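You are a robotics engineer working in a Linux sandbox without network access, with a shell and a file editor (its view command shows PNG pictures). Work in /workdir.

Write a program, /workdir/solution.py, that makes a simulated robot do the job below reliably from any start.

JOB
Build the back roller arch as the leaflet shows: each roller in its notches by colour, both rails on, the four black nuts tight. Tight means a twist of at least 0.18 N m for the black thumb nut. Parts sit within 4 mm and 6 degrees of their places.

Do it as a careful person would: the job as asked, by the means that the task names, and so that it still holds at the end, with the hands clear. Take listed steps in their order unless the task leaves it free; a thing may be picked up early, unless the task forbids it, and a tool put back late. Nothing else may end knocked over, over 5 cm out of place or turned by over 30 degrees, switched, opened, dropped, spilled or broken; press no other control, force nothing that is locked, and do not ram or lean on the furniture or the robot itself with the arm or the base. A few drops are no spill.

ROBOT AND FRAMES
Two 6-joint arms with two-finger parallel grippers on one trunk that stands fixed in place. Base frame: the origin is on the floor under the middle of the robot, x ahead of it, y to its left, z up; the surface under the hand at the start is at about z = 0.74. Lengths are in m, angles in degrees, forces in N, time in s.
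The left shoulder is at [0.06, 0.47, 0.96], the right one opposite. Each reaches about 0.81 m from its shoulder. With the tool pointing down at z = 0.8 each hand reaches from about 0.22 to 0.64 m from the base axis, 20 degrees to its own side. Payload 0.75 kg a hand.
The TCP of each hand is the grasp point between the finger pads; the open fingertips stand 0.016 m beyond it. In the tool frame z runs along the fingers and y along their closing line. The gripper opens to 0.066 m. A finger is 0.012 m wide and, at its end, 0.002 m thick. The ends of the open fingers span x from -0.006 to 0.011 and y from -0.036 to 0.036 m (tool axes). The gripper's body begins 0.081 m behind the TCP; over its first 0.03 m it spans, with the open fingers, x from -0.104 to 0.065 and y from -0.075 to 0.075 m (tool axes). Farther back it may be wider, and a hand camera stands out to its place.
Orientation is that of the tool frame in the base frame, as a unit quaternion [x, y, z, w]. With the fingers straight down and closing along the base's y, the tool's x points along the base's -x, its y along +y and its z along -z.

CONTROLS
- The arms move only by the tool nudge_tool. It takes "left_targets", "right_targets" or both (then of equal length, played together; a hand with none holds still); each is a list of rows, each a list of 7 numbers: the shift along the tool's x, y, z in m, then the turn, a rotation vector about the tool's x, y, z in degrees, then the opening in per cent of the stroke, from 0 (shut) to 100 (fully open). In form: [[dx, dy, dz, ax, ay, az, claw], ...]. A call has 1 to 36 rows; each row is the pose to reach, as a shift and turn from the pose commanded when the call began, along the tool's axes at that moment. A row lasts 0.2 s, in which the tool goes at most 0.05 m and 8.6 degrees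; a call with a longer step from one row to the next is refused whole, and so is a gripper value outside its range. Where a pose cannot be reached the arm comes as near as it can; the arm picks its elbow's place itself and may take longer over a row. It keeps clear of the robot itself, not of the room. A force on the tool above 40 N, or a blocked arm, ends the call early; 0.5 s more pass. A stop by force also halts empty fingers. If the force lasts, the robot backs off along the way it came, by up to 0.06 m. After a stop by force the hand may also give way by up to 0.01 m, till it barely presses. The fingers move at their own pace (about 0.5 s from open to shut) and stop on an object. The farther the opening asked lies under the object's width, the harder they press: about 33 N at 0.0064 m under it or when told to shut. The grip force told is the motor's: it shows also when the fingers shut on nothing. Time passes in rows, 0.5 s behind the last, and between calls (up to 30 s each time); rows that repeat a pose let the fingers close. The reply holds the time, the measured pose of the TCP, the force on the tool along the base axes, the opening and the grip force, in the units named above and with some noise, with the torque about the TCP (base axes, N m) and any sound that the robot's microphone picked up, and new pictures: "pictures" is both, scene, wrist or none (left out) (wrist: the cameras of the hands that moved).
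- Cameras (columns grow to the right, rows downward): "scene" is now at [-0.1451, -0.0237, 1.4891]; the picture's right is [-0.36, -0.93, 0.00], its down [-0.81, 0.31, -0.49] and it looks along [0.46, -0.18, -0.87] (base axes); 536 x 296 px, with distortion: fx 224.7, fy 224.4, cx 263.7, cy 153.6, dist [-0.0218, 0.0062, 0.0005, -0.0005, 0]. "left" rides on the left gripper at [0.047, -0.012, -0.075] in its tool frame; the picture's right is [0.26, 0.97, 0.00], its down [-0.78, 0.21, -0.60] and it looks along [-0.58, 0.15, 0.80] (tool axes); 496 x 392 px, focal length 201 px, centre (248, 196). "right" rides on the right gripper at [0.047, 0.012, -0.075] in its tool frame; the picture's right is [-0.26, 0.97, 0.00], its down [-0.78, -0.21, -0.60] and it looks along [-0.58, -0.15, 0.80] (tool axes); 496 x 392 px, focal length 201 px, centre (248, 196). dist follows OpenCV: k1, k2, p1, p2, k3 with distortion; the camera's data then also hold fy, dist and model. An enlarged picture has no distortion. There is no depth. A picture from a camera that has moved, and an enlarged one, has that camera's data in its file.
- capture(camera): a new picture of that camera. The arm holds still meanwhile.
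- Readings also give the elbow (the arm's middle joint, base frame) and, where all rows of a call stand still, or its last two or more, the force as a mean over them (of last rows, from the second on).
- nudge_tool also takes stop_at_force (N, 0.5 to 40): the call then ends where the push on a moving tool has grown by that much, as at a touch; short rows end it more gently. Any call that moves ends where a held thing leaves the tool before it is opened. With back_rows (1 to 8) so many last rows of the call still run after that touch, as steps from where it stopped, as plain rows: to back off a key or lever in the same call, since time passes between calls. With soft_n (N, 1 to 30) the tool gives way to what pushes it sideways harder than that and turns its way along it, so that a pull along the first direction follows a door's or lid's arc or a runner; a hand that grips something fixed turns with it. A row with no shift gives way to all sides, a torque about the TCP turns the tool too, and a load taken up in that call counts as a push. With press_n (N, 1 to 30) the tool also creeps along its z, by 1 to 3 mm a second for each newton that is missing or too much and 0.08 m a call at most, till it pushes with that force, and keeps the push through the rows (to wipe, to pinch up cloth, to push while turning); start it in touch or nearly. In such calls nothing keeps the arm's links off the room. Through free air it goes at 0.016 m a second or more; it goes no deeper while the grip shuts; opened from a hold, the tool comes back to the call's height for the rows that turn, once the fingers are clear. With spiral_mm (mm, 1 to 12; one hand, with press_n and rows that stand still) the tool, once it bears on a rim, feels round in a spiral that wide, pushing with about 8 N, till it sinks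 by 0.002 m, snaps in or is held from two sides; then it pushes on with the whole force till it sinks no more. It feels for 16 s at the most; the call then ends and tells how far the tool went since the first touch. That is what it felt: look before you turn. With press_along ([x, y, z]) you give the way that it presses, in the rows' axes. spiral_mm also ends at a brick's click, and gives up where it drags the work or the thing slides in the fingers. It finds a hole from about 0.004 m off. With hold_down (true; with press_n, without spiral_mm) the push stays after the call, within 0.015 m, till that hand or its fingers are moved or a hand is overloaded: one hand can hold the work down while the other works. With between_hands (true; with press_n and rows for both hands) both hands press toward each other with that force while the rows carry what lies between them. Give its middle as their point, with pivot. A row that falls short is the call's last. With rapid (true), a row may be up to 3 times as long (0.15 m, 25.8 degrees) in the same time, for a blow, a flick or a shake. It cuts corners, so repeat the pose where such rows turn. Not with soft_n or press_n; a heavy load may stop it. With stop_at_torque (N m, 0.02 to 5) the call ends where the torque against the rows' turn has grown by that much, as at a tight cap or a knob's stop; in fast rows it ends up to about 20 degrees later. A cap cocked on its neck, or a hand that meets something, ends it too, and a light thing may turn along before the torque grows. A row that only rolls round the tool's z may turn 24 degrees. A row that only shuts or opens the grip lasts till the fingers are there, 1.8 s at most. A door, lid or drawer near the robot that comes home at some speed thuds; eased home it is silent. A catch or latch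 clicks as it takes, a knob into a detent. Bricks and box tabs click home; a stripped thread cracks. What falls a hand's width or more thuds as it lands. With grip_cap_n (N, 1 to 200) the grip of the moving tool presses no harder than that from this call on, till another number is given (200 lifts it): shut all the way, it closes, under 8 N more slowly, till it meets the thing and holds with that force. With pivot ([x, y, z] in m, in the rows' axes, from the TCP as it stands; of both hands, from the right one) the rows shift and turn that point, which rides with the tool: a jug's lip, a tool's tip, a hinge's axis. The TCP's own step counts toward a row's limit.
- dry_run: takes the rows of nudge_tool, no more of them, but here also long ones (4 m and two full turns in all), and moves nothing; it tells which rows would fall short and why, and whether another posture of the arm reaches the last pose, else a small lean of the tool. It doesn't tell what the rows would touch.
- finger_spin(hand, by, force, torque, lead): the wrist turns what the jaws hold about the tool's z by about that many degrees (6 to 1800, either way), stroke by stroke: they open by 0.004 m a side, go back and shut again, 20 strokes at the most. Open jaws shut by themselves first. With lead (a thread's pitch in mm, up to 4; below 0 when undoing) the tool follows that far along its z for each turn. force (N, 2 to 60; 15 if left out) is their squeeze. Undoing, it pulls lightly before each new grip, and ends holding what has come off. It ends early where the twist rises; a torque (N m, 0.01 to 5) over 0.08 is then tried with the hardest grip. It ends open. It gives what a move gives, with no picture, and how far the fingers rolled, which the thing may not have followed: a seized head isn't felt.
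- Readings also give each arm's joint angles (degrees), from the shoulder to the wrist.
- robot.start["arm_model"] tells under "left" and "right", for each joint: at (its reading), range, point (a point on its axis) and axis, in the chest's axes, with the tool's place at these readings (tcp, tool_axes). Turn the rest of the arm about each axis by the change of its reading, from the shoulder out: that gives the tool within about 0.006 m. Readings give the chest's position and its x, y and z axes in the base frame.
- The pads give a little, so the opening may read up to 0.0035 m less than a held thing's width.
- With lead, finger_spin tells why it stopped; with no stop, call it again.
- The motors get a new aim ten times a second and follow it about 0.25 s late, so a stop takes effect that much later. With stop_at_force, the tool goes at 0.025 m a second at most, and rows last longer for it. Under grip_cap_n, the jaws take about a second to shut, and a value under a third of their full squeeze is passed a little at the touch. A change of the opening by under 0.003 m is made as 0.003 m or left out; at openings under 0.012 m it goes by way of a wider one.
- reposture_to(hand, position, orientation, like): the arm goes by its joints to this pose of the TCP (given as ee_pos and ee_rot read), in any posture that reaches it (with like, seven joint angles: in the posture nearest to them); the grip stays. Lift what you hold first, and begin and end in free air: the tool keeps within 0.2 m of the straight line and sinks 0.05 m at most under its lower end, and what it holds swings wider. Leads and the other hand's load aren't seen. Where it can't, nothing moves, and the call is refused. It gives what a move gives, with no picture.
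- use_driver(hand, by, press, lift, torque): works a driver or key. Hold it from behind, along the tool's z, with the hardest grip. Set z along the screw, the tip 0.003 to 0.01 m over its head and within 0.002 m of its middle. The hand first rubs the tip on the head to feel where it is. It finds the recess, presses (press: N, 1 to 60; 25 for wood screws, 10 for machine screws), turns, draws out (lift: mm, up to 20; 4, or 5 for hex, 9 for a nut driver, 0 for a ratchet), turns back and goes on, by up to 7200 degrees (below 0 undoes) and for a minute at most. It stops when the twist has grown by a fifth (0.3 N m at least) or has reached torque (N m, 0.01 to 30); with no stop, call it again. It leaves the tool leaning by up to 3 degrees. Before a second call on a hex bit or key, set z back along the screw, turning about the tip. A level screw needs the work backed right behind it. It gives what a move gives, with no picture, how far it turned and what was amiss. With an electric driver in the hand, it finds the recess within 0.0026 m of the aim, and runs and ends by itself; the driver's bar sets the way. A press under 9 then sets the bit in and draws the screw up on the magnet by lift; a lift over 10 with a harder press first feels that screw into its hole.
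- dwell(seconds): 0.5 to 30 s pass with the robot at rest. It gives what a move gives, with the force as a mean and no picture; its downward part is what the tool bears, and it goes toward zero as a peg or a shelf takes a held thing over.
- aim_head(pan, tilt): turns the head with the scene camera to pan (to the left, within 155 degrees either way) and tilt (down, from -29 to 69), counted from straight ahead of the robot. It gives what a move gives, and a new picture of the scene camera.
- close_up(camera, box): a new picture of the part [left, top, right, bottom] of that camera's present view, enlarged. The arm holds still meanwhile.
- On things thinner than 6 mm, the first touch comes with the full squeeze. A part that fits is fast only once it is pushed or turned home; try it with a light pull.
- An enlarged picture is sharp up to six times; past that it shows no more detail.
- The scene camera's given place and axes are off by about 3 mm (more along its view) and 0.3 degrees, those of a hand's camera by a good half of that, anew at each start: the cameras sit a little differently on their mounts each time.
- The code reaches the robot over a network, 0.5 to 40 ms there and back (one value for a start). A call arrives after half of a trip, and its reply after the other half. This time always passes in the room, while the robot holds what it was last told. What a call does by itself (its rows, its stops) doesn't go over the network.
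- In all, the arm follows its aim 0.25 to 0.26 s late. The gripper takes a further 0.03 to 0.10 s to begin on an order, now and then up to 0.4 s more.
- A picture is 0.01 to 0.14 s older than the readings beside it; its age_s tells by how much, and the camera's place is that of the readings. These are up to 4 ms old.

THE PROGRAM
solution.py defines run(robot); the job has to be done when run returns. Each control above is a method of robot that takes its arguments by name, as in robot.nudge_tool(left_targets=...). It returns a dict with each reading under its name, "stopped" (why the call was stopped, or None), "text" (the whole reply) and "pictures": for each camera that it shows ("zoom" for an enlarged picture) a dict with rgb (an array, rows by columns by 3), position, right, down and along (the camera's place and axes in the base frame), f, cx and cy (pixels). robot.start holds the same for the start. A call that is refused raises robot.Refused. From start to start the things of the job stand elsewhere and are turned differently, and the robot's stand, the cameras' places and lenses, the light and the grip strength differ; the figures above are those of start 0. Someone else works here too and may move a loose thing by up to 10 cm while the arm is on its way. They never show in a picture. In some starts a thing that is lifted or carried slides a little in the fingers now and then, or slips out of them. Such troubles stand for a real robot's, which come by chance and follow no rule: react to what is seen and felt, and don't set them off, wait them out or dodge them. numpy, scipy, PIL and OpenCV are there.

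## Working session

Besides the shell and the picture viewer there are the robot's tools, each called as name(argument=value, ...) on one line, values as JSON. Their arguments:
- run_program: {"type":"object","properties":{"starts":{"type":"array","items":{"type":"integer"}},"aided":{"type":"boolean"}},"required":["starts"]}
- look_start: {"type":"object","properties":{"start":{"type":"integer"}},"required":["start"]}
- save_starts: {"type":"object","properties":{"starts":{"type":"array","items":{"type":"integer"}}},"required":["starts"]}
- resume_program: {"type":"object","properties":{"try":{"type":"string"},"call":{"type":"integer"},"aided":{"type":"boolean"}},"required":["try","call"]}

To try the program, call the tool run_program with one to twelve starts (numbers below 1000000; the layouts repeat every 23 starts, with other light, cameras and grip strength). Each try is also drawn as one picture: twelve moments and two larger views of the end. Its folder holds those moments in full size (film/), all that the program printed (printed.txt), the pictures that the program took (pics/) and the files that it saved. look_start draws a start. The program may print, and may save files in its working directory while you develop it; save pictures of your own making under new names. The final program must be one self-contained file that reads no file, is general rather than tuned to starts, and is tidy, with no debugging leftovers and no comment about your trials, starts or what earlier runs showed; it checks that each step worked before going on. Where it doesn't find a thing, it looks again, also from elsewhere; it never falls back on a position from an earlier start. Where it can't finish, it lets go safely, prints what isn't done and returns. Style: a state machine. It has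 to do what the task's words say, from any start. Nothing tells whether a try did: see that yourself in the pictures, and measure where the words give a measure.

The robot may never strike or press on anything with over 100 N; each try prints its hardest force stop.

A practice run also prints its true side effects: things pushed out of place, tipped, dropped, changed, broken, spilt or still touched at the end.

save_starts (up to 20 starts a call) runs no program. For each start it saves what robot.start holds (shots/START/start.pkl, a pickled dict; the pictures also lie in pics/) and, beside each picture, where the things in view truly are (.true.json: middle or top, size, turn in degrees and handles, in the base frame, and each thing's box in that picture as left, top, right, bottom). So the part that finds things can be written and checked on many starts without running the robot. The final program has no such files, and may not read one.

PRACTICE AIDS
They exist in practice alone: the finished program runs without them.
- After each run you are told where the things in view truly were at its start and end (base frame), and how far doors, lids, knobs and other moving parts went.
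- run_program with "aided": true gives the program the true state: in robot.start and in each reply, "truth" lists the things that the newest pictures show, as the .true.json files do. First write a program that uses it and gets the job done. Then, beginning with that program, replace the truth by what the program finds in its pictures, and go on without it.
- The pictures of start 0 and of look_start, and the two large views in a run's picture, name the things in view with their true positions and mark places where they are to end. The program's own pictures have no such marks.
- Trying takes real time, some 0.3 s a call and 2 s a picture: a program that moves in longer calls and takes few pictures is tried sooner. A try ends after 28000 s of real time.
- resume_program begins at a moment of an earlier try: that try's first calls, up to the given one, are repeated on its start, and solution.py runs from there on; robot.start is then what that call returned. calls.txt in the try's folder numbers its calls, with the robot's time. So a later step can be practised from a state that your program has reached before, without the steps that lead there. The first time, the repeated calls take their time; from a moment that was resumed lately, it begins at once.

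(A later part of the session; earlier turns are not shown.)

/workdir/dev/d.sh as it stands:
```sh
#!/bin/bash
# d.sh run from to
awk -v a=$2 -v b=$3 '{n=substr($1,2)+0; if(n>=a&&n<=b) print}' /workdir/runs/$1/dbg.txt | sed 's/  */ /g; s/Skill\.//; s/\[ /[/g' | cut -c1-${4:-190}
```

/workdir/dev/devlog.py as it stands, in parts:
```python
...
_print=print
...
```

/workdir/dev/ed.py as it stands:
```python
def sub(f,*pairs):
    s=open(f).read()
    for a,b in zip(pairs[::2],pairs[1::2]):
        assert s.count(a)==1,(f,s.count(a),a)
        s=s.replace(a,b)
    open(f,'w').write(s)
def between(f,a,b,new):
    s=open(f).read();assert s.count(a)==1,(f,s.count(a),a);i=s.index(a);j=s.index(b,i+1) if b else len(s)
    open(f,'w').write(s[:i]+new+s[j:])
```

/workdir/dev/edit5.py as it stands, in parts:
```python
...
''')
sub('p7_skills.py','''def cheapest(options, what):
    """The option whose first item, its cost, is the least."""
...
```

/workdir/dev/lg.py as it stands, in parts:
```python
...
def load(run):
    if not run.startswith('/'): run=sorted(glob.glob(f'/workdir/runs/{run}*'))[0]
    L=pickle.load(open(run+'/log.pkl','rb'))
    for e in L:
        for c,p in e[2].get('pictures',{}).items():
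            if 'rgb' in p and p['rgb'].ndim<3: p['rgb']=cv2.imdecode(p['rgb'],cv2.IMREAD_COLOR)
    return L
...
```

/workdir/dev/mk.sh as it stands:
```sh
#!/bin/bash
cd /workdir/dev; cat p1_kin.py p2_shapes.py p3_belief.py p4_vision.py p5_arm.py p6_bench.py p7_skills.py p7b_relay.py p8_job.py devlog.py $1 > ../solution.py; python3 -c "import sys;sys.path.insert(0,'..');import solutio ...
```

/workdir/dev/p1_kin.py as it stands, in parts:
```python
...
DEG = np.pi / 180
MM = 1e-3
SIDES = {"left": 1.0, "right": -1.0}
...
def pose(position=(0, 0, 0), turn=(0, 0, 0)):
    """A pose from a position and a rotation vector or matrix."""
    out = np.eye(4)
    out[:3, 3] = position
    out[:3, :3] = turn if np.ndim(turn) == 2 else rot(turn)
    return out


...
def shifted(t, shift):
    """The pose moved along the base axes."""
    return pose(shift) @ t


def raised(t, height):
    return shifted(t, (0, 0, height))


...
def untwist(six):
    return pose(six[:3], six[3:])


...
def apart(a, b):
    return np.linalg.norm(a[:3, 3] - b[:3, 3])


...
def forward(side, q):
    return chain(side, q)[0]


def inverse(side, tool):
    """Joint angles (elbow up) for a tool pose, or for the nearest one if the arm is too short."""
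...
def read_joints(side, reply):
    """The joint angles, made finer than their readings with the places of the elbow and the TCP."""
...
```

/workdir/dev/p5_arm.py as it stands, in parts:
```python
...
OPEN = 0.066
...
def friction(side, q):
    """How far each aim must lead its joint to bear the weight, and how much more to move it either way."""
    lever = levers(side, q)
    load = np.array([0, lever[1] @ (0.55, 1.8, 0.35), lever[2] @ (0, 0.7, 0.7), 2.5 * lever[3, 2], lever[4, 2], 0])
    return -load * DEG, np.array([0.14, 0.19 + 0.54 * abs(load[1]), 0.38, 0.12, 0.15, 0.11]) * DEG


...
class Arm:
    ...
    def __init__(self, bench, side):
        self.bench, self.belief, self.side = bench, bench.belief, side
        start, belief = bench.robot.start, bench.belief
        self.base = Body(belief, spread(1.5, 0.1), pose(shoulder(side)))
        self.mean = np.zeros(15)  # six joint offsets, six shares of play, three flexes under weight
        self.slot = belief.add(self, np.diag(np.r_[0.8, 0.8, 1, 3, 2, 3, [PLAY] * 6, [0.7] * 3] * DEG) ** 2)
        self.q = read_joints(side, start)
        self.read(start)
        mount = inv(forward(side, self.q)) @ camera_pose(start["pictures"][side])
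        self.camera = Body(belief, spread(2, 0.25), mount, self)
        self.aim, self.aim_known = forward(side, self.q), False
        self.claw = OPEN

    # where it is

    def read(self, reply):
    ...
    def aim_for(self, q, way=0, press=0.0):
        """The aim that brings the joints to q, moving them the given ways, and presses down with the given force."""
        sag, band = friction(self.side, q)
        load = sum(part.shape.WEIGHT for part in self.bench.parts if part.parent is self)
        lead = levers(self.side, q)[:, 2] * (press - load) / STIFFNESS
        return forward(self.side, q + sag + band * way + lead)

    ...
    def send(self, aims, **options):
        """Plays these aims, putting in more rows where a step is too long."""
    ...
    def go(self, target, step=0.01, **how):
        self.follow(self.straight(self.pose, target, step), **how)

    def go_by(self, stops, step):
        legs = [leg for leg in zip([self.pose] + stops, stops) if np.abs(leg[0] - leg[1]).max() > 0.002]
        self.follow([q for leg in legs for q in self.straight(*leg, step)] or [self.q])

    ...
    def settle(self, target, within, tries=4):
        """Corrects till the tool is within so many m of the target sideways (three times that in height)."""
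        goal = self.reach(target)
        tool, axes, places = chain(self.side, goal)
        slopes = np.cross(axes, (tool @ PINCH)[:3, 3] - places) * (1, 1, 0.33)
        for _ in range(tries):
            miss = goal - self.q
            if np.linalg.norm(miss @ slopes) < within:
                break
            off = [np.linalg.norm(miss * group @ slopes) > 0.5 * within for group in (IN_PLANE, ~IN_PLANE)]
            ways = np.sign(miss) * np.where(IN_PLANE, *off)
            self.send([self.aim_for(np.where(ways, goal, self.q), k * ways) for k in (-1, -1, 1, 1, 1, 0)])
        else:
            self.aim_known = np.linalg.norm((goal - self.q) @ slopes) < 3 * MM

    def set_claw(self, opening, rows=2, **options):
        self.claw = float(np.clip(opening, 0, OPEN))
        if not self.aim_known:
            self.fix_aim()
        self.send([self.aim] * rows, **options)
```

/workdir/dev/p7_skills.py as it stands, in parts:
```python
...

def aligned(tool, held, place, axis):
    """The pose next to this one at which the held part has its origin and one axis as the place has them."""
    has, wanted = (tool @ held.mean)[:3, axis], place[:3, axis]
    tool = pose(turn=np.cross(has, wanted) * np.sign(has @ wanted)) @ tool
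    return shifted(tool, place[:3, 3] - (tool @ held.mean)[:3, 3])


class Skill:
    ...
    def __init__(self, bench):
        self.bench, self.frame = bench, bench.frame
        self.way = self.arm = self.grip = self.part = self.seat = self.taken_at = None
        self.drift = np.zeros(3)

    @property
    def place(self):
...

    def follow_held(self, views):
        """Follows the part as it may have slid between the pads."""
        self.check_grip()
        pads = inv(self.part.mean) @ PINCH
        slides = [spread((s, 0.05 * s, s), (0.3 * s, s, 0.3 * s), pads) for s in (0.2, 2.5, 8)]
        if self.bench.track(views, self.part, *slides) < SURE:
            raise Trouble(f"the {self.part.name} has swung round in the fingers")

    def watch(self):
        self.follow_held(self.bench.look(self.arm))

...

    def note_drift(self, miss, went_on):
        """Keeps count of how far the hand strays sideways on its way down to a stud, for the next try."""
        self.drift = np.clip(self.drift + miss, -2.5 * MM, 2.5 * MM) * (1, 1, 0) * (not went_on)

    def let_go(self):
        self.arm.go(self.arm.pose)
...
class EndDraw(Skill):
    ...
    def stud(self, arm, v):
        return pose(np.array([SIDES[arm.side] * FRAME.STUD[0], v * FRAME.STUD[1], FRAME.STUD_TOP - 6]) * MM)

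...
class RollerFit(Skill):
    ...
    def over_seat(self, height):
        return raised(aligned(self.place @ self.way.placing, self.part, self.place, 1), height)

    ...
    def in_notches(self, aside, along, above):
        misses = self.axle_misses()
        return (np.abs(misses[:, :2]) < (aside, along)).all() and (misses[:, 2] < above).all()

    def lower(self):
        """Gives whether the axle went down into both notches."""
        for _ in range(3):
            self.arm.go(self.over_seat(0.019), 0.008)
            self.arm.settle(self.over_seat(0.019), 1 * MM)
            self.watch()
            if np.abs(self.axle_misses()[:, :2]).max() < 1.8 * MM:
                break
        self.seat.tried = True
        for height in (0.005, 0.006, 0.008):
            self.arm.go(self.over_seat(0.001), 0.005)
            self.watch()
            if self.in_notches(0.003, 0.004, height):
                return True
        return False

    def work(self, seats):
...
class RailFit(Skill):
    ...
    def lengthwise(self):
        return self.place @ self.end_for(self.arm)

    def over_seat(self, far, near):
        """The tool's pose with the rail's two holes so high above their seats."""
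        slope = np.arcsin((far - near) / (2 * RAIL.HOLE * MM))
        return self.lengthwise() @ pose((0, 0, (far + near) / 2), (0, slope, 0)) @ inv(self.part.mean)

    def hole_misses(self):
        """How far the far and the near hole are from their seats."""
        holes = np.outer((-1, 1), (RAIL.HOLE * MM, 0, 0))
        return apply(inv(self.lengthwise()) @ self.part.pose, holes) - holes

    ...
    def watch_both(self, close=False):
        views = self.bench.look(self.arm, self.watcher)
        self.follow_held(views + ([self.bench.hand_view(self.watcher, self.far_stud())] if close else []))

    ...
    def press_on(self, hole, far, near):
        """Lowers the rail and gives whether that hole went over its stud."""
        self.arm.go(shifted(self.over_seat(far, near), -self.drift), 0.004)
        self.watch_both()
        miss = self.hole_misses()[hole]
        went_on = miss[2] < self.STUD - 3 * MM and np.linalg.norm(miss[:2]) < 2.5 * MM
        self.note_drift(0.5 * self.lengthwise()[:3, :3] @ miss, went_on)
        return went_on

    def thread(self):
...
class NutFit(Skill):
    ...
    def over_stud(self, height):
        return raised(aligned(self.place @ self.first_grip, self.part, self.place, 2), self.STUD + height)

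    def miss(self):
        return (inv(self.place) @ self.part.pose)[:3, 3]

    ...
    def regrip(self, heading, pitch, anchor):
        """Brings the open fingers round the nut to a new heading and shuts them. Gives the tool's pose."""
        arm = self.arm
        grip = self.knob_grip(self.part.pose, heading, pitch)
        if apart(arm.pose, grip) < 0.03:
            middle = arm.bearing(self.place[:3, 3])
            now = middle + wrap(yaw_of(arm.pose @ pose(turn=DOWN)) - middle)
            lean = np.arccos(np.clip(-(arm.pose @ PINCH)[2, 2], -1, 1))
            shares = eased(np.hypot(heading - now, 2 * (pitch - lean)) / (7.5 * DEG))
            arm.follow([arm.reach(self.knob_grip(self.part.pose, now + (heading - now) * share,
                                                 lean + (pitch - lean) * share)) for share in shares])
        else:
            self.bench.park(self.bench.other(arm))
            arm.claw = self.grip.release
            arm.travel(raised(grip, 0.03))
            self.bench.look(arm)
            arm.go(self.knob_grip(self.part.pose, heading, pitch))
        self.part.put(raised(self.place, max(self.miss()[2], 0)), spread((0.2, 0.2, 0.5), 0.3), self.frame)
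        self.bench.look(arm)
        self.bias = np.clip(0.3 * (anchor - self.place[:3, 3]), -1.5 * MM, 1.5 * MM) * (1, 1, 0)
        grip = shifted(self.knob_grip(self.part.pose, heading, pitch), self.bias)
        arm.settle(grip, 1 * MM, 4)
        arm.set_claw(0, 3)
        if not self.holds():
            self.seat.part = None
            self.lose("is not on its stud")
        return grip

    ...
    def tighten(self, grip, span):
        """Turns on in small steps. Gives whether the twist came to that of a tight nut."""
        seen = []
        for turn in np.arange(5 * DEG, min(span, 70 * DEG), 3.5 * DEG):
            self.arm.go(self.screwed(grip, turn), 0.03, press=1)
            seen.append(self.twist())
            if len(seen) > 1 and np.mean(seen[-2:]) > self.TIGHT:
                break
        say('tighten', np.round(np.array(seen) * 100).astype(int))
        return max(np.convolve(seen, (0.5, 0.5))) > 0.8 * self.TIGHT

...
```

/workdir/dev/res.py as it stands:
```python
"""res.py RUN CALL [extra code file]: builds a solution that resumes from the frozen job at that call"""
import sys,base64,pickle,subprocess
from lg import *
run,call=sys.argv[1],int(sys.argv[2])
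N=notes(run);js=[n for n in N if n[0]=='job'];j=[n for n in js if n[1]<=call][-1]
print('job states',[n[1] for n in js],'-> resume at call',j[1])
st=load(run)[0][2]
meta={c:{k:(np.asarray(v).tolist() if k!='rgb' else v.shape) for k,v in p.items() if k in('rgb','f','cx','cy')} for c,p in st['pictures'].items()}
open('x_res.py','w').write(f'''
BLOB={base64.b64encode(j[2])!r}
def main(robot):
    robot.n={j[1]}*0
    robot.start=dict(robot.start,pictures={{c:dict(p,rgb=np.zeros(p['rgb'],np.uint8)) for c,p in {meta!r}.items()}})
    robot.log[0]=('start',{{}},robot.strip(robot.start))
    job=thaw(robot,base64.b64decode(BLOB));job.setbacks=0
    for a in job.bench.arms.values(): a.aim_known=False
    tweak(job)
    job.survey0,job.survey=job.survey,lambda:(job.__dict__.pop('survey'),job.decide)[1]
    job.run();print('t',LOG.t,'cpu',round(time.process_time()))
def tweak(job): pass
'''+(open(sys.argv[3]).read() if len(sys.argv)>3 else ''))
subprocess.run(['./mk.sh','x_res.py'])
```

```bash
cd /workdir/dev; ./d.sh 026_start67 588 790 200 | sed 's/Skill.//;s/follow_held//;s/in hand.*miss//' | cut -c1-90 | head -50; echo;  ./d.sh 026_start53 40 245 230 | sed 's/Skill.//;s/follow_held//;s/ d \[.*miss/ miss/' | grep -v sight | cut -c1-130 | head -70
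```

```text
[588 t1263] SEATED near left nut [0.79 0.76] [-0. 0.2 -0.6 -0. 0. 0. ]
[589 t1265] plan far right nut right cost 1.73 grip 0 lean 1 1 120
[592 t1279] sight nut [0.93 0.72]
[594 t1282] sight nut [nan 0.7]
[604 t1298] pick nut right 25.00 [513.37 -441.09 740.34]
[606 t1301]  [nan 0.81]  [-161.2 91.3 -0.9]
[607 t1301]  [0.81 0.72]  [-161.2 91.4 -0.7]
[609 t1307]  [0.84 0.77]  [2.2 0.2 30.8]
[611 t1308]  [0.86 0.79]  [0.7 3.3 18.2]
[618 t1320]  [0.87 0.78]  [2.1 0.5 14.9]
[625 t1330]  [0.87 0.78]  [1.7 1.4 13.5]
[632 t1341]  [0.85 0.81]  [0.6 2.1 14.6]
[639 t1351]  [0.84 0.77]  [1.5 0.4 16. ]
[642 t1356]  [0.86 0.77]  [1.9 -0.3 12.3]
[649 t1367]  [0.78 0.78]  [-0.4 2.4 13.7]
[656 t1377]  [0.81 0.75]  [0.8 0.6 14.4]
[663 t1388]  [0.86 0.76]  [1. 0.3 14.2]
[670 t1399]  [0.83 0.77]  [1.1 2. 12.4]
[673 t1404]  [0.86 0.81]  [0.2 0.9 13.1]
[680 t1416]  [0.87 0.81]  [0.5 0.6 14.1]
[683 t1421]  [0.86 0.79]  [0.8 -0.6 13.2]
[690 t1432]  [0.85 0.81]  [0.7 1.1 14.6]
[697 t1443]  [0.85 0.81]  [0.8 1.3 14.5]
[704 t1453]  [0.86 0.82]  [1.4 0.5 15.5]
[711 t1464]  [0.87 0.82]  [0.9 1.1 14.9]
[714 t1468]  [0.87 0.79]  [1.3 -0.7 13.1]
[721 t1479]  [0.82 0.79]  [1.7 0.9 14.8]
[728 t1490]  [0.87 0.8 ]  [1.3 0.1 15.3]
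[735 t1500]  [0.88 0.81]  [0.9 1. 15.3]
[742 t1511]  [0.86 0.83]  [2.4 1.7 14.9]
[745 t1516]  [0.86 0.84]  [2.4 0.3 13. ]
[745 t1516] PRINT Trouble: the nut does not go onto the stud
[753 t1538] finds 753 nut [(0.78, [493, -434, 761], 103), (0.78, [505, -438, 745], 3), (0.
[754 t1538] finds 754 nut [(0.78, [484, -36, 757], 105), (0.69, [487, -19, 757], 100), (0.
[755 t1538] finds 755 nut [(0.79, [508, -439, 742], 8), (0.75, [509, -441, 740], 5), (0.75
[755 t1538] Bench.look_from_head missing ['nut']
[758 t1550] finds 758 nut [(0.67, [501, -440, 748], 7), (0.66, [509, -440, 742], 3), (0.51
[761 t1555] Bench.inspect nut [508.31 -438.62 742.28] True [509. -441. 740. 0. -0. -109.] 
[761 t1555] plan far right nut right cost 1.96 grip 1 lean 6 6 120
[763 t1559] sight nut [0.86 0.79]
[765 t1562] sight nut [nan 0.79]
[775 t1579] pick nut right 24.30 [508.47 -438.94 740.38]
[777 t1581]  [nan 0.85]  [-158.2 95.8 -1.2]
[778 t1581]  [0.85 0.73]  [-158.1 95.9 -1. ]
[780 t1587]  [0.84 0.83]  [0.6 1.4 31.8]
[782 t1589]  [0.81 0.82]  [0.5 1.7 19.3]
[789 t1600]  [0.87 0.84]  [0.7 0.6 14.7]

[42 t88] FrameShift.work [534.46 -74.72 740.1 -0. 0.01 87.31]
[42 t88] FrameShift.best_place [534.46 -74.72 740.1 -0. 0.01 87.31] [534.46 -68.72 740. 0. 0. 89.31]
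[42 t88] FrameShift.best_place [534.46 -74.72 740.1 -0. 0.01 87.31] [534.46 -68.72 740. 0. 0. 89.31]
[49 t98] pick frame right 15.80 [533.39 -74.29 740.18]
[51 t100]  [0.81 0.83] in hand [5.63 -55.98 54.48] miss [0.]
[56 t108] FrameShift.work [535.55 -72.11 740.03 0.01 0.03 87.43]
[56 t108] plan right black roller right cost 1.29 grip 1 lean 2 9 
[66 t130] pick black roller right 21.90 [393.09 -149.21 768.76]
[68 t132]  [0.88 0.78] in hand [-1.56 -0.43 -3.01] miss [-59.2 139.2 27. -60.2 139.3 22.3]
[70 t136]  [0.85 0.72] in hand [-1.29 -0.44 -3.12] miss [0.6 0.2 42.4 1. 0.2 42.3]
[73 t141]  [0.88 0.74] in hand [-1.27 -0.46 -3.12] miss [0.1 0.4 20.1 0.5 0.4 20.3]
[75 t144]  [0.88 0.78] in hand [-1.34 -0.47 -3.07] miss [0.3 -0.7 7.9 0.2 -0.7 8.3]
[77 t146]  [0.91 0.76] in hand [-1.37 -0.46 -3.05] miss [0.7 -2. 6.6 0.7 -2. 6.7]
[79 t148]  [0.9 0.77] in hand [-1.34 -0.47 -3.07] miss [0.8 -1.9 5.2 0.7 -1.9 6.3]
[83 t154] SEATED right black roller [0.87 0.75] [-0.3 -3.1 -3.9 -2.4 0. -0.7]
[83 t154] plan left black roller left cost 2.93 grip 3 lean 14 44 
[91 t177] pick black roller left 21.60 [400.07 74.66 768. ]
[93 t180]  [nan 0.76] in hand [-0.1 -0.03 -3.69] miss [115.3 141.6 26.8 118.1 141.8 21.6]
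[95 t184]  [0.79 0.77] in hand [-0.45 0.01 -2.82] miss [-1.6 0.7 49.4 -1.4 0.7 49.1]
[98 t189]  [0.77 0.83] in hand [-0.19 -0. -2.75] miss [-0.6 0.3 18.8 -0.6 0.3 18.7]
[100 t192]  [0.75 0.84] in hand [-0.08 -0.01 -2.87] miss [-3. -1.3 13.2 -3.2 -1.3 13.4]
[102 t194]  [0.74 0.84] in hand [-0.05 -0.02 -2.88] miss [-3.5 -1.3 13.3 -3.1 -1.3 13.3]
[104 t197]  [0.74 0.84] in hand [-0. -0.02 -2.85] miss [-3.8 -1.2 13.5 -3.2 -1.2 13. ]
[108 t202]  [0.78 0.81] in hand [0.05 -0.02 -2.8 ] miss [-0.5 0.4 20.9 -0.7 0.4 21.1]
[110 t205]  [0.76 0.86] in hand [0.07 -0.03 -2.78] miss [-0.7 -0.7 10.9 -0.8 -0.7 11.1]
[112 t207]  [0.73 0.86] in hand [0.13 -0.04 -2.76] miss [-1.3 -1.3 10.6 -1.9 -1.3 10.9]
[114 t209]  [0.73 0.88] in hand [0.12 -0.04 -2.81] miss [-1.3 -1.3 10.2 -1.5 -1.3 10.5]
[117 t213]  [0.77 0.82] in hand [0.17 -0.04 -2.79] miss [-0.4 -0.3 18.7 -0.4 -0.3 18.7]
[119 t216]  [0.73 0.88] in hand [0.18 -0.05 -2.75] miss [-1.4 -1.2 10.6 -2.3 -1.2 11.3]
[121 t219]  [0.73 0.88] in hand [0.15 -0.05 -2.76] miss [-1.3 -1.3 10.1 -1.3 -1.3 10.2]
[123 t221]  [0.77 0.89] in hand [0.15 -0.05 -2.73] miss [-1. -1.3 10. -1. -1.3 10. ]
[123 t221] PRINT Trouble: the black roller does not go into its notches
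[132 t248] finds 132 black roller [(0.79, [398, 73, 773], 3), (0.78, [397, 73, 774], 3), (0.78, [392, 72, 782], 4), (0.77, [386, 7
[133 t248] finds 133 black roller [(0.8, [399, 74, 771], 2), (0.79, [394, 73, 779], 1), (0.76, [388, 72, 788], 2), (0.7, [379, 71,
[134 t248] finds 134 black roller [(0.8, [399, 73, 772], 3), (0.8, [395, 73, 777], 3), (0.76, [389, 72, 786], 3), (0.6, [367, 69, 
[134 t248] Bench.look_from_head missing ['black roller']
[137 t261] finds 137 black roller [(0.83, [399, 78, 772], 2), (0.82, [399, 78, 772], 2), (0.52, [387, 91, 793], 22), (0.49, [387, 
[140 t266] Bench.inspect black roller [398.72 73.41 771.9 ] True [400. 79. 771. 1. 2. 87.] tilt 2
[140 t266] plan left black roller left cost 4.94 grip 2 lean 9 43 
[149 t285] pick black roller left 21.70 [401.68 75.77 768.65]
[151 t288]  [nan 0.7] in hand [-0.23 -0.14 -3.5 ] miss [122.1 146. 25.9 123. 146. 22.6]
[153 t292]  [0.79 0.78] in hand [-0.15 -0.16 -3.35] miss [-0.5 -0.4 49.1 -0.5 -0.4 49.7]
[157 t298]  [0.73 0.83] in hand [0.04 -0.16 -3.46] miss [-0.2 0.6 19. -0.9 0.6 18.8]
[159 t301]  [0.76 0.81] in hand [0.06 -0.14 -4.27] miss [-0.7 -1.5 4. -0.4 -1.5 5.2]
[161 t303]  [0.75 0.83] in hand [0.06 -0.14 -4.33] miss [0.8 -1. 1.8 0.8 -1. 2. ]
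[165 t310] SEATED left black roller [0.73 0.72] [0. -1.1 0.6 -0.1 -0. -0.3]
[165 t310] plan right teal roller right cost 1.20 grip 0 lean 1 7 
[174 t333] pick teal roller right 21.50 [392.22 -204.33 768.78]
[176 t336]  [0.84 0.76] in hand [-1.47 -0. -2.16] miss [-61.8 140.5 32.8 -61.3 140.5 33.8]
[178 t340]  [0.77 0.73] in hand [-1.18 0.08 -2.34] miss [0.4 -0.1 47.1 0.8 -0.1 47. ]
[180 t343]  [0.81 0.76] in hand [-1.09 0.1 -2.54] miss [0. -0.5 20.8 0.5 -0.5 20.5]
[182 t346]  [0.81 0.87] in hand [-1.34 0.17 -3.17] miss [-0.5 0.4 3.7 -0.9 0.4 1.9]
[186 t352] SEATED right teal roller [0.79 0.78] [-0.6 1.7 0.7 0. 0. -0.7]
[186 t352] plan left teal roller left cost 2.28 grip 1 lean 4 42 
[194 t376] pick teal roller left 21.50 [397.37 20.18 769.91]
[196 t378]  [0.82 0.73] in hand [0.19 -0.01 -2.18] miss [17.3 144.7 35.1 19.5 144.7 34.4]
[198 t382]  [0.78 0.83] in hand [0.44 -0.06 -1.31] miss [0.3 1.2 48.7 -1.8 1.2 46.1]
[200 t385]  [0.79 0.84] in hand [0.48 -0.08 -1.33] miss [-0. -0.7 19.7 -0.5 -0.7 19.7]
[202 t388]  [0.8 0.82] in hand [0.54 -0.1 -1.28] miss [0.3 -0.8 4.1 -0.4 -0.8 4.7]
[206 t395] SEATED left teal roller [0.74 0.81] [0.3 -0.1 0.9 0. -0. -0.4]
[206 t395] plan right beige roller right cost 1.47 grip 0 lean 1 7 
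[215 t421] pick beige roller right 21.30 [394.14 -92.63 769.93]
[217 t424]  [0.83 0.79] in hand [-1.12 0.14 -2.66] miss [97.2 143.5 50.1 97.7 143.5 49.9]
[219 t428]  [0.82 0.76] in hand [-1.03 0.15 -2.64] miss [1.9 1.1 45.8 1.9 1.1 45.9]
[222 t433]  [0.85 0.82] in hand [-0.89 0.14 -2.73] miss [0.2 -0.6 19.8 0.4 -0.6 19.4]
[224 t436]  [0.87 0.83] in hand [-0.9 0.14 -2.81] miss [0.2 -0.1 3.3 0.4 -0.1 3.3]
[228 t442] SEATED right beige roller [0.79 0.8 ] [0.3 1. 1.2 0.1 -0. 0. ]
[228 t442] plan left beige roller left cost 2.12 grip 1 lean 9 29 
[237 t468] pick beige roller left 21.60 [395.03 -36.13 770.09]
[238 t470] !! stopped 238 stopped in row 6 (left hand): the held thing left the tool; the commanded pose is now the measured one
```

```bash
cd /workdir/dev; sed -n 1,12p vt4.py; cat > q13.py <<'E'
import sys
from vt4 import *
L=load(sys.argv[1]);side=sys.argv[2];a,b=int(sys.argv[3]),int(sys.argv[4])
aim=None
np.set_printoptions(precision=2,suppress=True,linewidth=200)
for i in range(1,b):
    name,kw,r=L[i]
    if name=='reposture_to' and kw['hand']==side: aim=pose(kw['position'],Rotation.from_quat(kw['orientation']).as_matrix())
    if name=='nudge_tool' and side+'_targets' in kw and aim is not None:
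        aims=[aim@untwist(np.array(x[:6])*[1,1,1,DEG,DEG,DEG]) for x in kw[side+'_targets']];aim=aims[-1]
        q=read_joints(side,r)
        if r['stopped']: aim=forward(side,q)
        if i>=a:
            sag,band=friction(side,q);g=inverse(side,aims[-1])-sag
            S._print(i,len(aims),'miss(goal-q)',(g-q)/DEG,'push',(inverse(side,aims[-2])-inverse(side,aims[-1]))/DEG,'mm',(forward(side,g)-forward(side,q))[:3,3]*1000)
    elif i>=a: S._print(i,name)
S._print(q/DEG,sag/DEG,band/DEG)
E
python3 q13.py 026_start67 right 610 645
```

```text
import sys,pickle,time
sys.path.insert(0,'/workdir')
import solution as S
from solution import *
from lg import load,notes,pic,mont
S.dbg=S.say=lambda *a:None
class Lg: n=0;t=0;notes=[]
S.LOG=Lg
class R: Refused=Exception
def restore(L,st):
    r=R();r.start=L[0][2];b=Bench(r)
    for k,(m,q,g,bm,cm) in st['arms'].items():
610 4 miss(goal-q) [-0.14 -0.06 -0.51 -0.09  0.   -0.05] push [-0.14  0.9   0.38 -0.12 -0.15 -0.11] mm [ 3.34 -0.46  3.15]
611 capture
612 5 miss(goal-q) [-0.1   0.05  0.02 -0.23  0.02  0.07] push [-0.14  0.9  -0.38  0.09 -0.15 -0.11] mm [ 0.32 -1.72 -0.64]
613 6 miss(goal-q) [-0.12 -0.05 -0.24 -0.16 -0.01 -0.13] push [-0.14  0.9   0.38 -0.12  0.15  0.11] mm [ 2.02 -0.98  1.69]
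614 6 miss(goal-q) [-0.1  -0.05 -0.07 -0.13  0.12 -0.13] push [-0.14 -0.9  -0.38 -0.12 -0.15 -0.11] mm [ 0.58 -1.2   0.77]
615 6 miss(goal-q) [-0.1  -0.02 -0.31 -0.07  0.29 -0.26] push [-0.14 -0.9  -0.38 -0.12  0.15 -0.11] mm [ 1.14 -0.82  1.64]
616 6 miss(goal-q) [-0.13 -0.02  0.21 -0.06 -0.3  -0.22] push [-0.14 -0.9  -0.38 -0.12  0.15 -0.11] mm [ 0.48 -1.35 -0.81]
617 6 miss(goal-q) [-0.13 -0.01 -0.09 -0.18  0.11  0.05] push [-0.14 -0.9   0.38 -0.12 -0.15 -0.11] mm [ 0.8  -1.64  0.52]
618 capture
619 4 miss(goal-q) [-0.13  0.03 -0.1  -0.1  -0.11 -0.02] push [-0.14  0.9  -0.38 -0.12  0.15 -0.09] mm [ 1.38 -1.11  0.28]
620 6 miss(goal-q) [-0.17  0.04 -0.29 -0.1  -0.01 -0.1 ] push [-0.14  0.9  -0.38 -0.12 -0.15 -0.11] mm [ 2.11 -1.22  1.05]
621 6 miss(goal-q) [-0.16  0.04 -0.09 -0.09 -0.   -0.1 ] push [-0.14  0.9  -0.38 -0.12 -0.15 -0.11] mm [ 1.05 -1.56  0.03]
622 6 miss(goal-q) [-0.09  0.06 -0.08 -0.29 -0.03 -0.04] push [-0.14  0.9  -0.38 -0.12 -0.15 -0.11] mm [ 1.   -1.54 -0.19]
623 6 miss(goal-q) [-0.08 -0.11  0.16 -0.19 -0.5  -0.12] push [-0.14  0.9  -0.38 -0.12 -0.15 -0.11] mm [ 1.58 -0.86  0.35]
624 6 miss(goal-q) [-0.14 -0.12 -0.16 -0.22  0.09 -0.13] push [-0.14 -0.9   0.38 -0.12 -0.15 -0.11] mm [ 1.6  -1.57  1.87]
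625 capture
626 4 miss(goal-q) [-0.08 -0.03 -0.08 -0.02 -0.1  -0.19] push [-0.14 -0.9  -0.38 -0.12  0.15 -0.11] mm [ 1.15 -0.51  0.71]
627 6 miss(goal-q) [-0.14 -0.01  0.13 -0.2  -0.06 -0.12] push [-0.14 -0.9  -0.38 -0.12 -0.15 -0.11] mm [ 0.29 -2.02 -0.56]
628 6 miss(goal-q) [-0.1   0.01 -0.34 -0.25  0.13 -0.02] push [-0.14 -0.9   0.38 -0.12 -0.15 -0.11] mm [ 1.93 -1.14  1.56]
629 6 miss(goal-q) [-0.11 -0.22  0.06 -0.16 -0.16  0.13] push [-0.14  0.9  -0.38 -0.12  0.15 -0.11] mm [ 1.4  -1.2   1.82]
630 6 miss(goal-q) [-0.11  0.1  -0.53 -0.06  0.1  -0.05] push [-0.14 -0.9   0.38 -0.12 -0.15  0.11] mm [ 2.59 -0.33  1.65]
631 6 miss(goal-q) [-0.11 -0.04 -0.07 -0.09 -0.36 -0.12] push [-0.14  0.9  -0.38 -0.12  0.15 -0.11] mm [ 2.16 -0.62  0.81]
632 capture
633 4 miss(goal-q) [-0.1   0.01  0.02 -0.17 -0.02 -0.07] push [-0.14 -0.18 -0.38  0.05 -0.15 -0.11] mm [ 0.48 -1.41 -0.19]
634 6 miss(goal-q) [-0.09  0.   -0.   -0.17 -0.   -0.06] push [-0.14  0.   -0.   -0.12  0.   -0.11] mm [ 0.54 -1.32 -0.02]
635 6 miss(goal-q) [-0.1   0.    0.01 -0.16 -0.   -0.14] push [-0.14 -0.    0.   -0.12 -0.   -0.11] mm [ 0.51 -1.42 -0.11]
636 6 miss(goal-q) [-0.12  0.01  0.03 -0.16 -0.07 -0.21] push [-0.14 -0.    0.   -0.12 -0.   -0.11] mm [ 0.67 -1.56 -0.23]
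637 6 miss(goal-q) [-0.12  0.02 -0.01 -0.16 -0.   -0.21] push [-0.14  0.   -0.   -0.12  0.   -0.11] mm [ 0.63 -1.57 -0.14]
638 6 miss(goal-q) [-0.09  0.    0.01 -0.15 -0.   -0.13] push [-0.14  0.   -0.   -0.12  0.   -0.11] mm [ 0.45 -1.25 -0.1 ]
639 capture
640 10 miss(goal-q) [-0.13  0.66 -0.01 -0.13 -0.58 -0.29] push [-0.14  0.9   0.38 -0.07 -0.15 -0.11] mm [ 0.78 -1.5  -6.2 ]
641 4 miss(goal-q) [-0.01  1.67  0.76  0.02  0.35 -0.16] push [-0.  0. -0.  0.  0. -0.] mm [ -9.82  -3.8  -19.65]
642 capture
643 4 miss(goal-q) [-0.14 -0.11  0.18 -0.13 -0.18 -0.13] push [-0.14 -0.9  -0.38 -0.09  0.15 -0.11] mm [ 0.59 -1.69  0.13]
644 6 miss(goal-q) [-0.06  0.04 -0.07 -0.17  0.03  0.02] push [-0.14 -0.    0.   -0.12 -0.   -0.11] mm [ 0.57 -0.95 -0.05]
[ 21.16  48.42  64.15   3.01  64.71 -63.31] [-0.   -1.31 -0.39  0.02 -0.01 -0.  ] [0.14 0.9  0.38 0.12 0.15 0.11]
```

```bash
cd /workdir/dev; cat > q14.py <<'E'
import sys,glob
from vt4 import *
np.set_printoptions(precision=2,suppress=True,linewidth=200)
for run in sorted(sum([glob.glob('/workdir/runs/%s*'%a) for a in sys.argv[1:]],[])):
  L=pickle.load(open(run+'/log.pkl','rb'));o=[]
  for side in SIDES:
    aim=None;R6=[];F=[];q0=None
    for i in range(1,len(L)):
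        name,kw,r=L[i]
        if name=='reposture_to' and kw['hand']==side: aim=pose(kw['position'],Rotation.from_quat(kw['orientation']).as_matrix())
        if name=='nudge_tool' and side+'_targets' in kw and aim is not None:
            rows=kw[side+'_targets'];aims=[aim@untwist(np.array(x[:6])*[1,1,1,DEG,DEG,DEG]) for x in rows[-5:]];aim=aims[-1]
            q=read_joints(side,r)
            if r['stopped']: aim=forward(side,q);continue
            if len(aims)>=4 and np.allclose(aims[-2],aims[-3],atol=1e-6):
                sag,band=friction(side,q);g=inverse(side,aims[-1])-sag;way=(inverse(side,aims[-2])-inverse(side,aims[-1]))/band
                v=np.where(np.abs(np.abs(way)-1)<.1,(g-q)/DEG*np.sign(way),np.nan)
                (R6 if len(rows)==6 and np.allclose(aims[-2],aims[-4],atol=1e-6) and not np.allclose(aims[-5],aims[-4],atol=1e-6) and np.allclose(rows[0],rows[1]) else F).append(v)
    o.append(f'{side[0]} n{len(R6):3d} settle{np.round(np.nanmedian(R6,0)*100).astype(int)} go{np.round(np.nanmedian(F,0)*100).astype(int)}')
  S._print(run[-7:],*o)
S._print('sd settle',np.nanstd(R6,0),'go',1.48*np.nanmedian(np.abs(F-np.nanmedian(F,0)),0))
E
OMP_NUM_THREADS=1 python3 q14.py 026 2>&1 | grep -v Warn
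```

```text
start46 l n107 settle[ 8 10 15  2  4  0] go[  2   1 -10  -4  -9   0] r n 91 settle[13  8  9  4  0  3] go[  5   1 -12  -1   5   2]
start47 l n 84 settle[ 3 14 22 13 -2 -3] go[ 3  2 -6 -3  3 11] r n 57 settle[ 3  4 13 -2 -3  0] go[-3 -4 -5 -3  5  7]
start51 l n 81 settle[5 6 1 5 4 6] go[  3  -8 -16   1  -5  15] r n105 settle[10 12  5  0  2  4] go[ -3  -4 -16  -4  -2  12]
start52 l n 72 settle[ 2  3 -4 -2  2 -2] go[-2  5 -9  0  2  6] r n 73 settle[ 8 10  6  6 -4 10] go[-2 -5 -8 -4  3  5]
start53 l n107 settle[6 9 7 6 4 2] go[  2  -3 -12   0  -1   6] r n 93 settle[18  7 12  4  2  6] go[ -1  -5 -10  -3   7   6]
start55 l n 96 settle[6 8 6 3 2 8] go[  1   5 -11  -4  -7  10] r n 49 settle[ 0  4  7  3 -1 -2] go[-2 -1 -4 -4  1  4]
start60 l n125 settle[ 6  6 22  2  3 15] go[ 3 -1 -9 -3  2 13] r n 87 settle[ 9  2  0  8 -1 10] go[ 5  1 -4 -1  2  7]
start63 l n 83 settle[ 4  6 12  5 -3  4] go[ 2  3 -8  1 -2  8] r n105 settle[ 3  7  4 -2  3  0] go[  0   4 -11   0  -4   4]
start65 l n 85 settle[ 5 11  8  6  1  7] go[ 7 -1 -6 -1 -4 14] r n 73 settle[ 5  7  1  1 -3  5] go[  4   2 -10  -4   3   7]
start66 l n102 settle[ 1 20 44  0 13 -2] go[ 2  3 -8  1  4  7] r n 60 settle[ 5 13  6 -1 -3 -3] go[ 2  6 -4 -4  1  4]
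start67 l n122 settle[ 7  7 19  4  9  2] go[ 7 -1 -6 -3 -1  4] r n140 settle[10  1  4  6 -5  1] go[ 5 -1 -5 -3  3  8]
start84 l n100 settle[6 6 2 3 0 5] go[  5  -4 -12   0   1   7] r n 67 settle[ 5  9  7  1 -2  6] go[ -3   0 -10  -3   3   9]
sd settle [0.13 0.19 0.27 0.16 0.2  0.17] go [0.11 0.22 0.34 0.14 0.22 0.2 ]
```

```bash
cd /workdir/dev; mkdir -p old/v26; cp p*.py old/v26/; cat > edit8.py <<'E'
from ed import *
sub('p5_arm.py','''        self.claw = OPEN

''','''        self.claw = OPEN
        self.drag = np.zeros(6)  # by how much the joints have been falling short in small moves

''','''            self.send([self.aim_for(np.where(ways, goal, self.q), k * ways) for k in (-1, -1, 1, 1, 1, 0)])
''','''            ends = np.where(ways, goal, self.q)
            self.send([self.aim_for(ends + max(k, 0) * ways * self.drag, k * ways) for k in (-1, -1, 1, 1, 1, 0)])
            self.drag = np.clip(self.drag + 0.3 * ways * (goal - self.q), -0.05 * DEG, 0.25 * DEG)
''')
sub('p7_skills.py','''        self.drift = np.zeros(3)

''','''
''','''    def note_drift(self, miss, went_on):
        """Keeps count of how far the hand strays sideways on its way down to a stud, for the next try."""
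        self.drift = np.clip(self.drift + miss, -2.5 * MM, 2.5 * MM) * (1, 1, 0) * (not went_on)

''','',
'''def aligned(tool''','''def against(miss):
    """The sideways shift with which to press a part on again after it has missed its seat by so much."""
    return np.clip(-0.7 * miss, -2 * MM, 2 * MM) * (1, 1, 0)


def aligned(tool''',
'''        self.seat.tried = True
        for height in (0.005, 0.006, 0.008):
            self.arm.go(self.over_seat(0.001), 0.005)
            self.watch()
            if self.in_notches(0.003, 0.004, height):
                return True
        return False
''','''        self.seat.tried, aside = True, np.zeros(3)
        for height in (0.005, 0.006, 0.008):
            self.arm.go(shifted(self.over_seat(0.001), aside), 0.005)
            self.watch()
            if self.in_notches(0.003, 0.004, height):
                return True
            aside = against((self.part.pose - self.place)[:3, 3])
        return False
''','''        """Lowers the rail and gives whether that hole went over its stud."""
        self.arm.go(shifted(self.over_seat(far, near), -self.drift), 0.004)
        self.watch_both()
        miss = self.hole_misses()[hole]
        went_on = miss[2] < self.STUD - 3 * MM and np.linalg.norm(miss[:2]) < 2.5 * MM
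        self.note_drift(0.5 * self.lengthwise()[:3, :3] @ miss, went_on)
        return went_on
''','''        """Lowers the rail, slides it on the stud's end if need be, and gives whether that hole went over the stud."""
        aside = np.zeros(3)
        for _ in range(3):
            self.arm.go(shifted(self.over_seat(far, near), aside), 0.004)
            self.watch_both()
            miss = self.hole_misses()[hole]
            if miss[2] < self.STUD - 3 * MM:
                return np.linalg.norm(miss[:2]) < 2.5 * MM
            aside = against(self.lengthwise()[:3, :3] @ miss)
        return False
''','''        self.seat.tried = True
        self.arm.go(shifted(self.over_stud(-0.006), -self.drift), 0.002)
        self.arm.go(self.arm.pose, press=3)
        self.watch()
        went_on = self.miss()[2] < self.STUD - 4.8 * MM and np.linalg.norm(self.miss()[:2]) < 2.5 * MM
        self.note_drift(0.7 * (self.part.pose - self.place)[:3, 3], went_on)
        return went_on
''','''        self.seat.tried, aside = True, np.zeros(3)
        for _ in range(3):
            self.arm.go(shifted(self.over_stud(-0.006), aside), 0.002)
            self.arm.go(self.arm.pose, press=3)
            self.watch()
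            if self.miss()[2] < self.STUD - 4.8 * MM:
                return np.linalg.norm(self.miss()[:2]) < 2.5 * MM
            aside = against((self.part.pose - self.place)[:3, 3])
        return False
''','''        arm.settle(grip, 1 * MM, 4)
        arm.set_claw(0, 3)
''','''        arm.settle(grip, 1 * MM, 4)
        if apart(arm.pose, grip) > 4.5 * MM:  # a fingertip stands on the knob
            arm.go_by([raised(grip, 0.012), grip], 0.004)
        arm.set_claw(0, 3)
''','''min(span, 70 * DEG), 3.5 * DEG)''','''min(span, 105 * DEG), 3.5 * DEG)''')
E
python3 edit8.py; python3 res.py 026_start52 234
```

```text
job states [8, 22, 37, 53, 76, 101, 123, 159, 181, 209, 221, 333, 350, 448, 516, 594, 679, 838, 989, 1123] -> resume at call 221
```

resume_program(try="026_start52", call=221)

```text
start 52: the program ran to its end; ended at 448 s after 5 calls; force stops 0; side effects: none; picture: runs/028_start52/film.png
truly, at the start (base frame, m): roller frame middle [0.568, -0.009, 0.771], turned -93.0 degrees; beige roller middle [0.39, 0.016, 0.768], turned -88.0 degrees; teal roller middle [0.394, -0.152, 0.768], turned -88.0 degrees; black roller middle [0.387, 0.128, 0.768], turned -88.0 degrees; black roller middle [0.393, -0.096, 0.768], turned -88.0 degrees; teal roller middle [0.388, 0.072, 0.768], turned -88.0 degrees; beige roller middle [0.391, -0.04, 0.768], turned -88.0 degrees; curved keeper rail middle [0.505, 0.2, 0.765], turned 0.0 degrees; curved keeper rail middle [0.522, -0.265, 0.765], turned -6.0 degrees; black thumb nut middle [0.399, 0.241, 0.747], turned 17.0 degrees; black thumb nut middle [0.589, 0.246, 0.747], turned -9.0 degrees; black thumb nut middle [0.381, -0.343, 0.747], turned 27.0 degrees; black thumb nut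 middle [0.497, -0.34, 0.747], turned 64.0 degrees; ribbed roller rest middle [0.39, -0.012, 0.745], turned -88.0 degrees; blue plug middle [0.335, -0.418, 0.747], turned -90.0 degrees; yellow plug middle [0.37, -0.418, 0.747], turned -90.0 degrees
truly, at the end (base frame, m): roller frame middle [0.51, -0.012, 0.771], turned -84.0 degrees; beige roller middle [0.499, 0.106, 0.767], turned -84.0 degrees; teal roller middle [0.518, -0.084, 0.784], turned -85.0 degrees; black roller middle [0.509, 0.011, 0.793], turned -85.0 degrees; black roller middle [0.512, -0.036, 0.793], turned -85.0 degrees; teal roller middle [0.505, 0.059, 0.785], turned -84.0 degrees; beige roller middle [0.523, -0.132, 0.767], turned -84.0 degrees; curved keeper rail middle [0.505, 0.2, 0.765], turned 0.0 degrees; curved keeper rail middle [0.522, -0.265, 0.765], turned -6.0 degrees; black thumb nut middle [0.399, 0.241, 0.747], turned 17.0 degrees; black thumb nut middle [0.589, 0.246, 0.747], turned -9.0 degrees; black thumb nut middle [0.381, -0.343, 0.747], turned 27.0 degrees; black thumb nut middle [0.497, -0.34, 0.747], turned 64.0 degrees; ribbed roller rest middle [0.388, -0.012, 0.745], turned -87.0 degrees; blue plug middle [0.335, -0.418, 0.747], turned -90.0 degrees; yellow plug middle [0.37, -0.418, 0.747], turned -90.0 degrees
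Traceback (most recent call last):
  File "solution.py", line 2201, in run
    try: main(robot)
         ~~~~^^^^^^^
  File "solution.py", line 2247, in main
    job.run();print('t',LOG.t,'cpu',round(time.process_time()))
    ~~~~~~~^^
  File "solution.py", line 2022, in run
    state = state()
  File "solution.py", line 2097, in assemble
    self.skill.work(seats)
    ~~~~~~~~~~~~~~~^^^^^^^
  File "solution.py", line 1743, in work
    self.pick(way.grip.tool)
    ~~~~~~~~~^^^^^^^^^^^^^^^
  File "solution.py", line 2173, in g
    r=f(self,*a,**k);dbg(cls.__name__+'.'+name,*show(self,r,*a));return r
  File "solution.py", line 1434, in pick
    self.grasp(taking)
    ~~~~~~~~~~^^^^^^^^
  File "solution.py", line 1425, in grasp
    arm.settle(part.pose @ near, 1 * MM)
    ~~~~~~~~~~^^^^^^^^^^^^^^^^^^^^^^^^^^
  File "solution.py", line 990, in settle
    self.send([self.aim_for(ends + max(k, 0) * ways * self.drag, k * ways) for k in (-1, -1, 1, 1, 1, 0)])
                                                      ^^^^^^^^^
AttributeError: 'Arm' object has no attribute 'drag'
```

```bash
cd /workdir/dev; sed -i 's/for a in job.bench.arms.values(): a.aim_known=False/for a in job.bench.arms.values(): a.aim_known=False;a.__dict__.setdefault("drag",np.zeros(6))/' res.py; python3 res.py 026_start52 221
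```

```text
job states [8, 22, 37, 53, 76, 101, 123, 159, 181, 209, 221, 333, 350, 448, 516, 594, 679, 838, 989, 1123] -> resume at call 221
```

resume_program(try="026_start52", call=221)

```text
start 52: the program ran to its end; ended at 2067 s after 692 calls; force stops 0; side effects: none; picture: runs/029_start52/film.png
truly, at the start (base frame, m): roller frame middle [0.568, -0.009, 0.771], turned -93.0 degrees; beige roller middle [0.39, 0.016, 0.768], turned -88.0 degrees; teal roller middle [0.394, -0.152, 0.768], turned -88.0 degrees; black roller middle [0.387, 0.128, 0.768], turned -88.0 degrees; black roller middle [0.393, -0.096, 0.768], turned -88.0 degrees; teal roller middle [0.388, 0.072, 0.768], turned -88.0 degrees; beige roller middle [0.391, -0.04, 0.768], turned -88.0 degrees; curved keeper rail middle [0.505, 0.2, 0.765], turned 0.0 degrees; curved keeper rail middle [0.522, -0.265, 0.765], turned -6.0 degrees; black thumb nut middle [0.399, 0.241, 0.747], turned 17.0 degrees; black thumb nut middle [0.589, 0.246, 0.747], turned -9.0 degrees; black thumb nut middle [0.381, -0.343, 0.747], turned 27.0 degrees; black thumb nut middle [0.497, -0.34, 0.747], turned 64.0 degrees; ribbed roller rest middle [0.39, -0.012, 0.745], turned -88.0 degrees; blue plug middle [0.335, -0.418, 0.747], turned -90.0 degrees; yellow plug middle [0.37, -0.418, 0.747], turned -90.0 degrees
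truly, at the end (base frame, m): roller frame middle [0.488, -0.014, 0.771], turned -86.0 degrees; beige roller middle [0.48, 0.105, 0.767], turned -86.0 degrees; teal roller middle [0.494, -0.085, 0.784], turned -86.0 degrees; black roller middle [0.487, 0.01, 0.793], turned -86.0 degrees; black roller middle [0.489, -0.038, 0.793], turned -86.0 degrees; teal roller middle [0.484, 0.057, 0.785], turned -86.0 degrees; beige roller middle [0.497, -0.134, 0.767], turned -86.0 degrees; curved keeper rail middle [0.543, -0.01, 0.785], turned -86.0 degrees; curved keeper rail middle [0.431, -0.018, 0.785], turned 94.0 degrees; black thumb nut middle [0.42, 0.146, 0.776], turned 27.0 degrees; black thumb nut middle [0.531, 0.155, 0.776], turned 16.0 degrees; black thumb nut middle [0.445, -0.183, 0.776], turned 75.0 degrees; black thumb nut middle [0.556, -0.174, 0.776], turned 106.0 degrees; blue plug middle [0.335, -0.418, 0.747], turned -90.0 degrees; yellow plug middle [0.37, -0.418, 0.747], turned -90.0 degrees; green plug middle [0.405, -0.418, 0.747], turned -90.0 degrees
[692] The arch is built.
[692] t 2065.4 cpu 82
```

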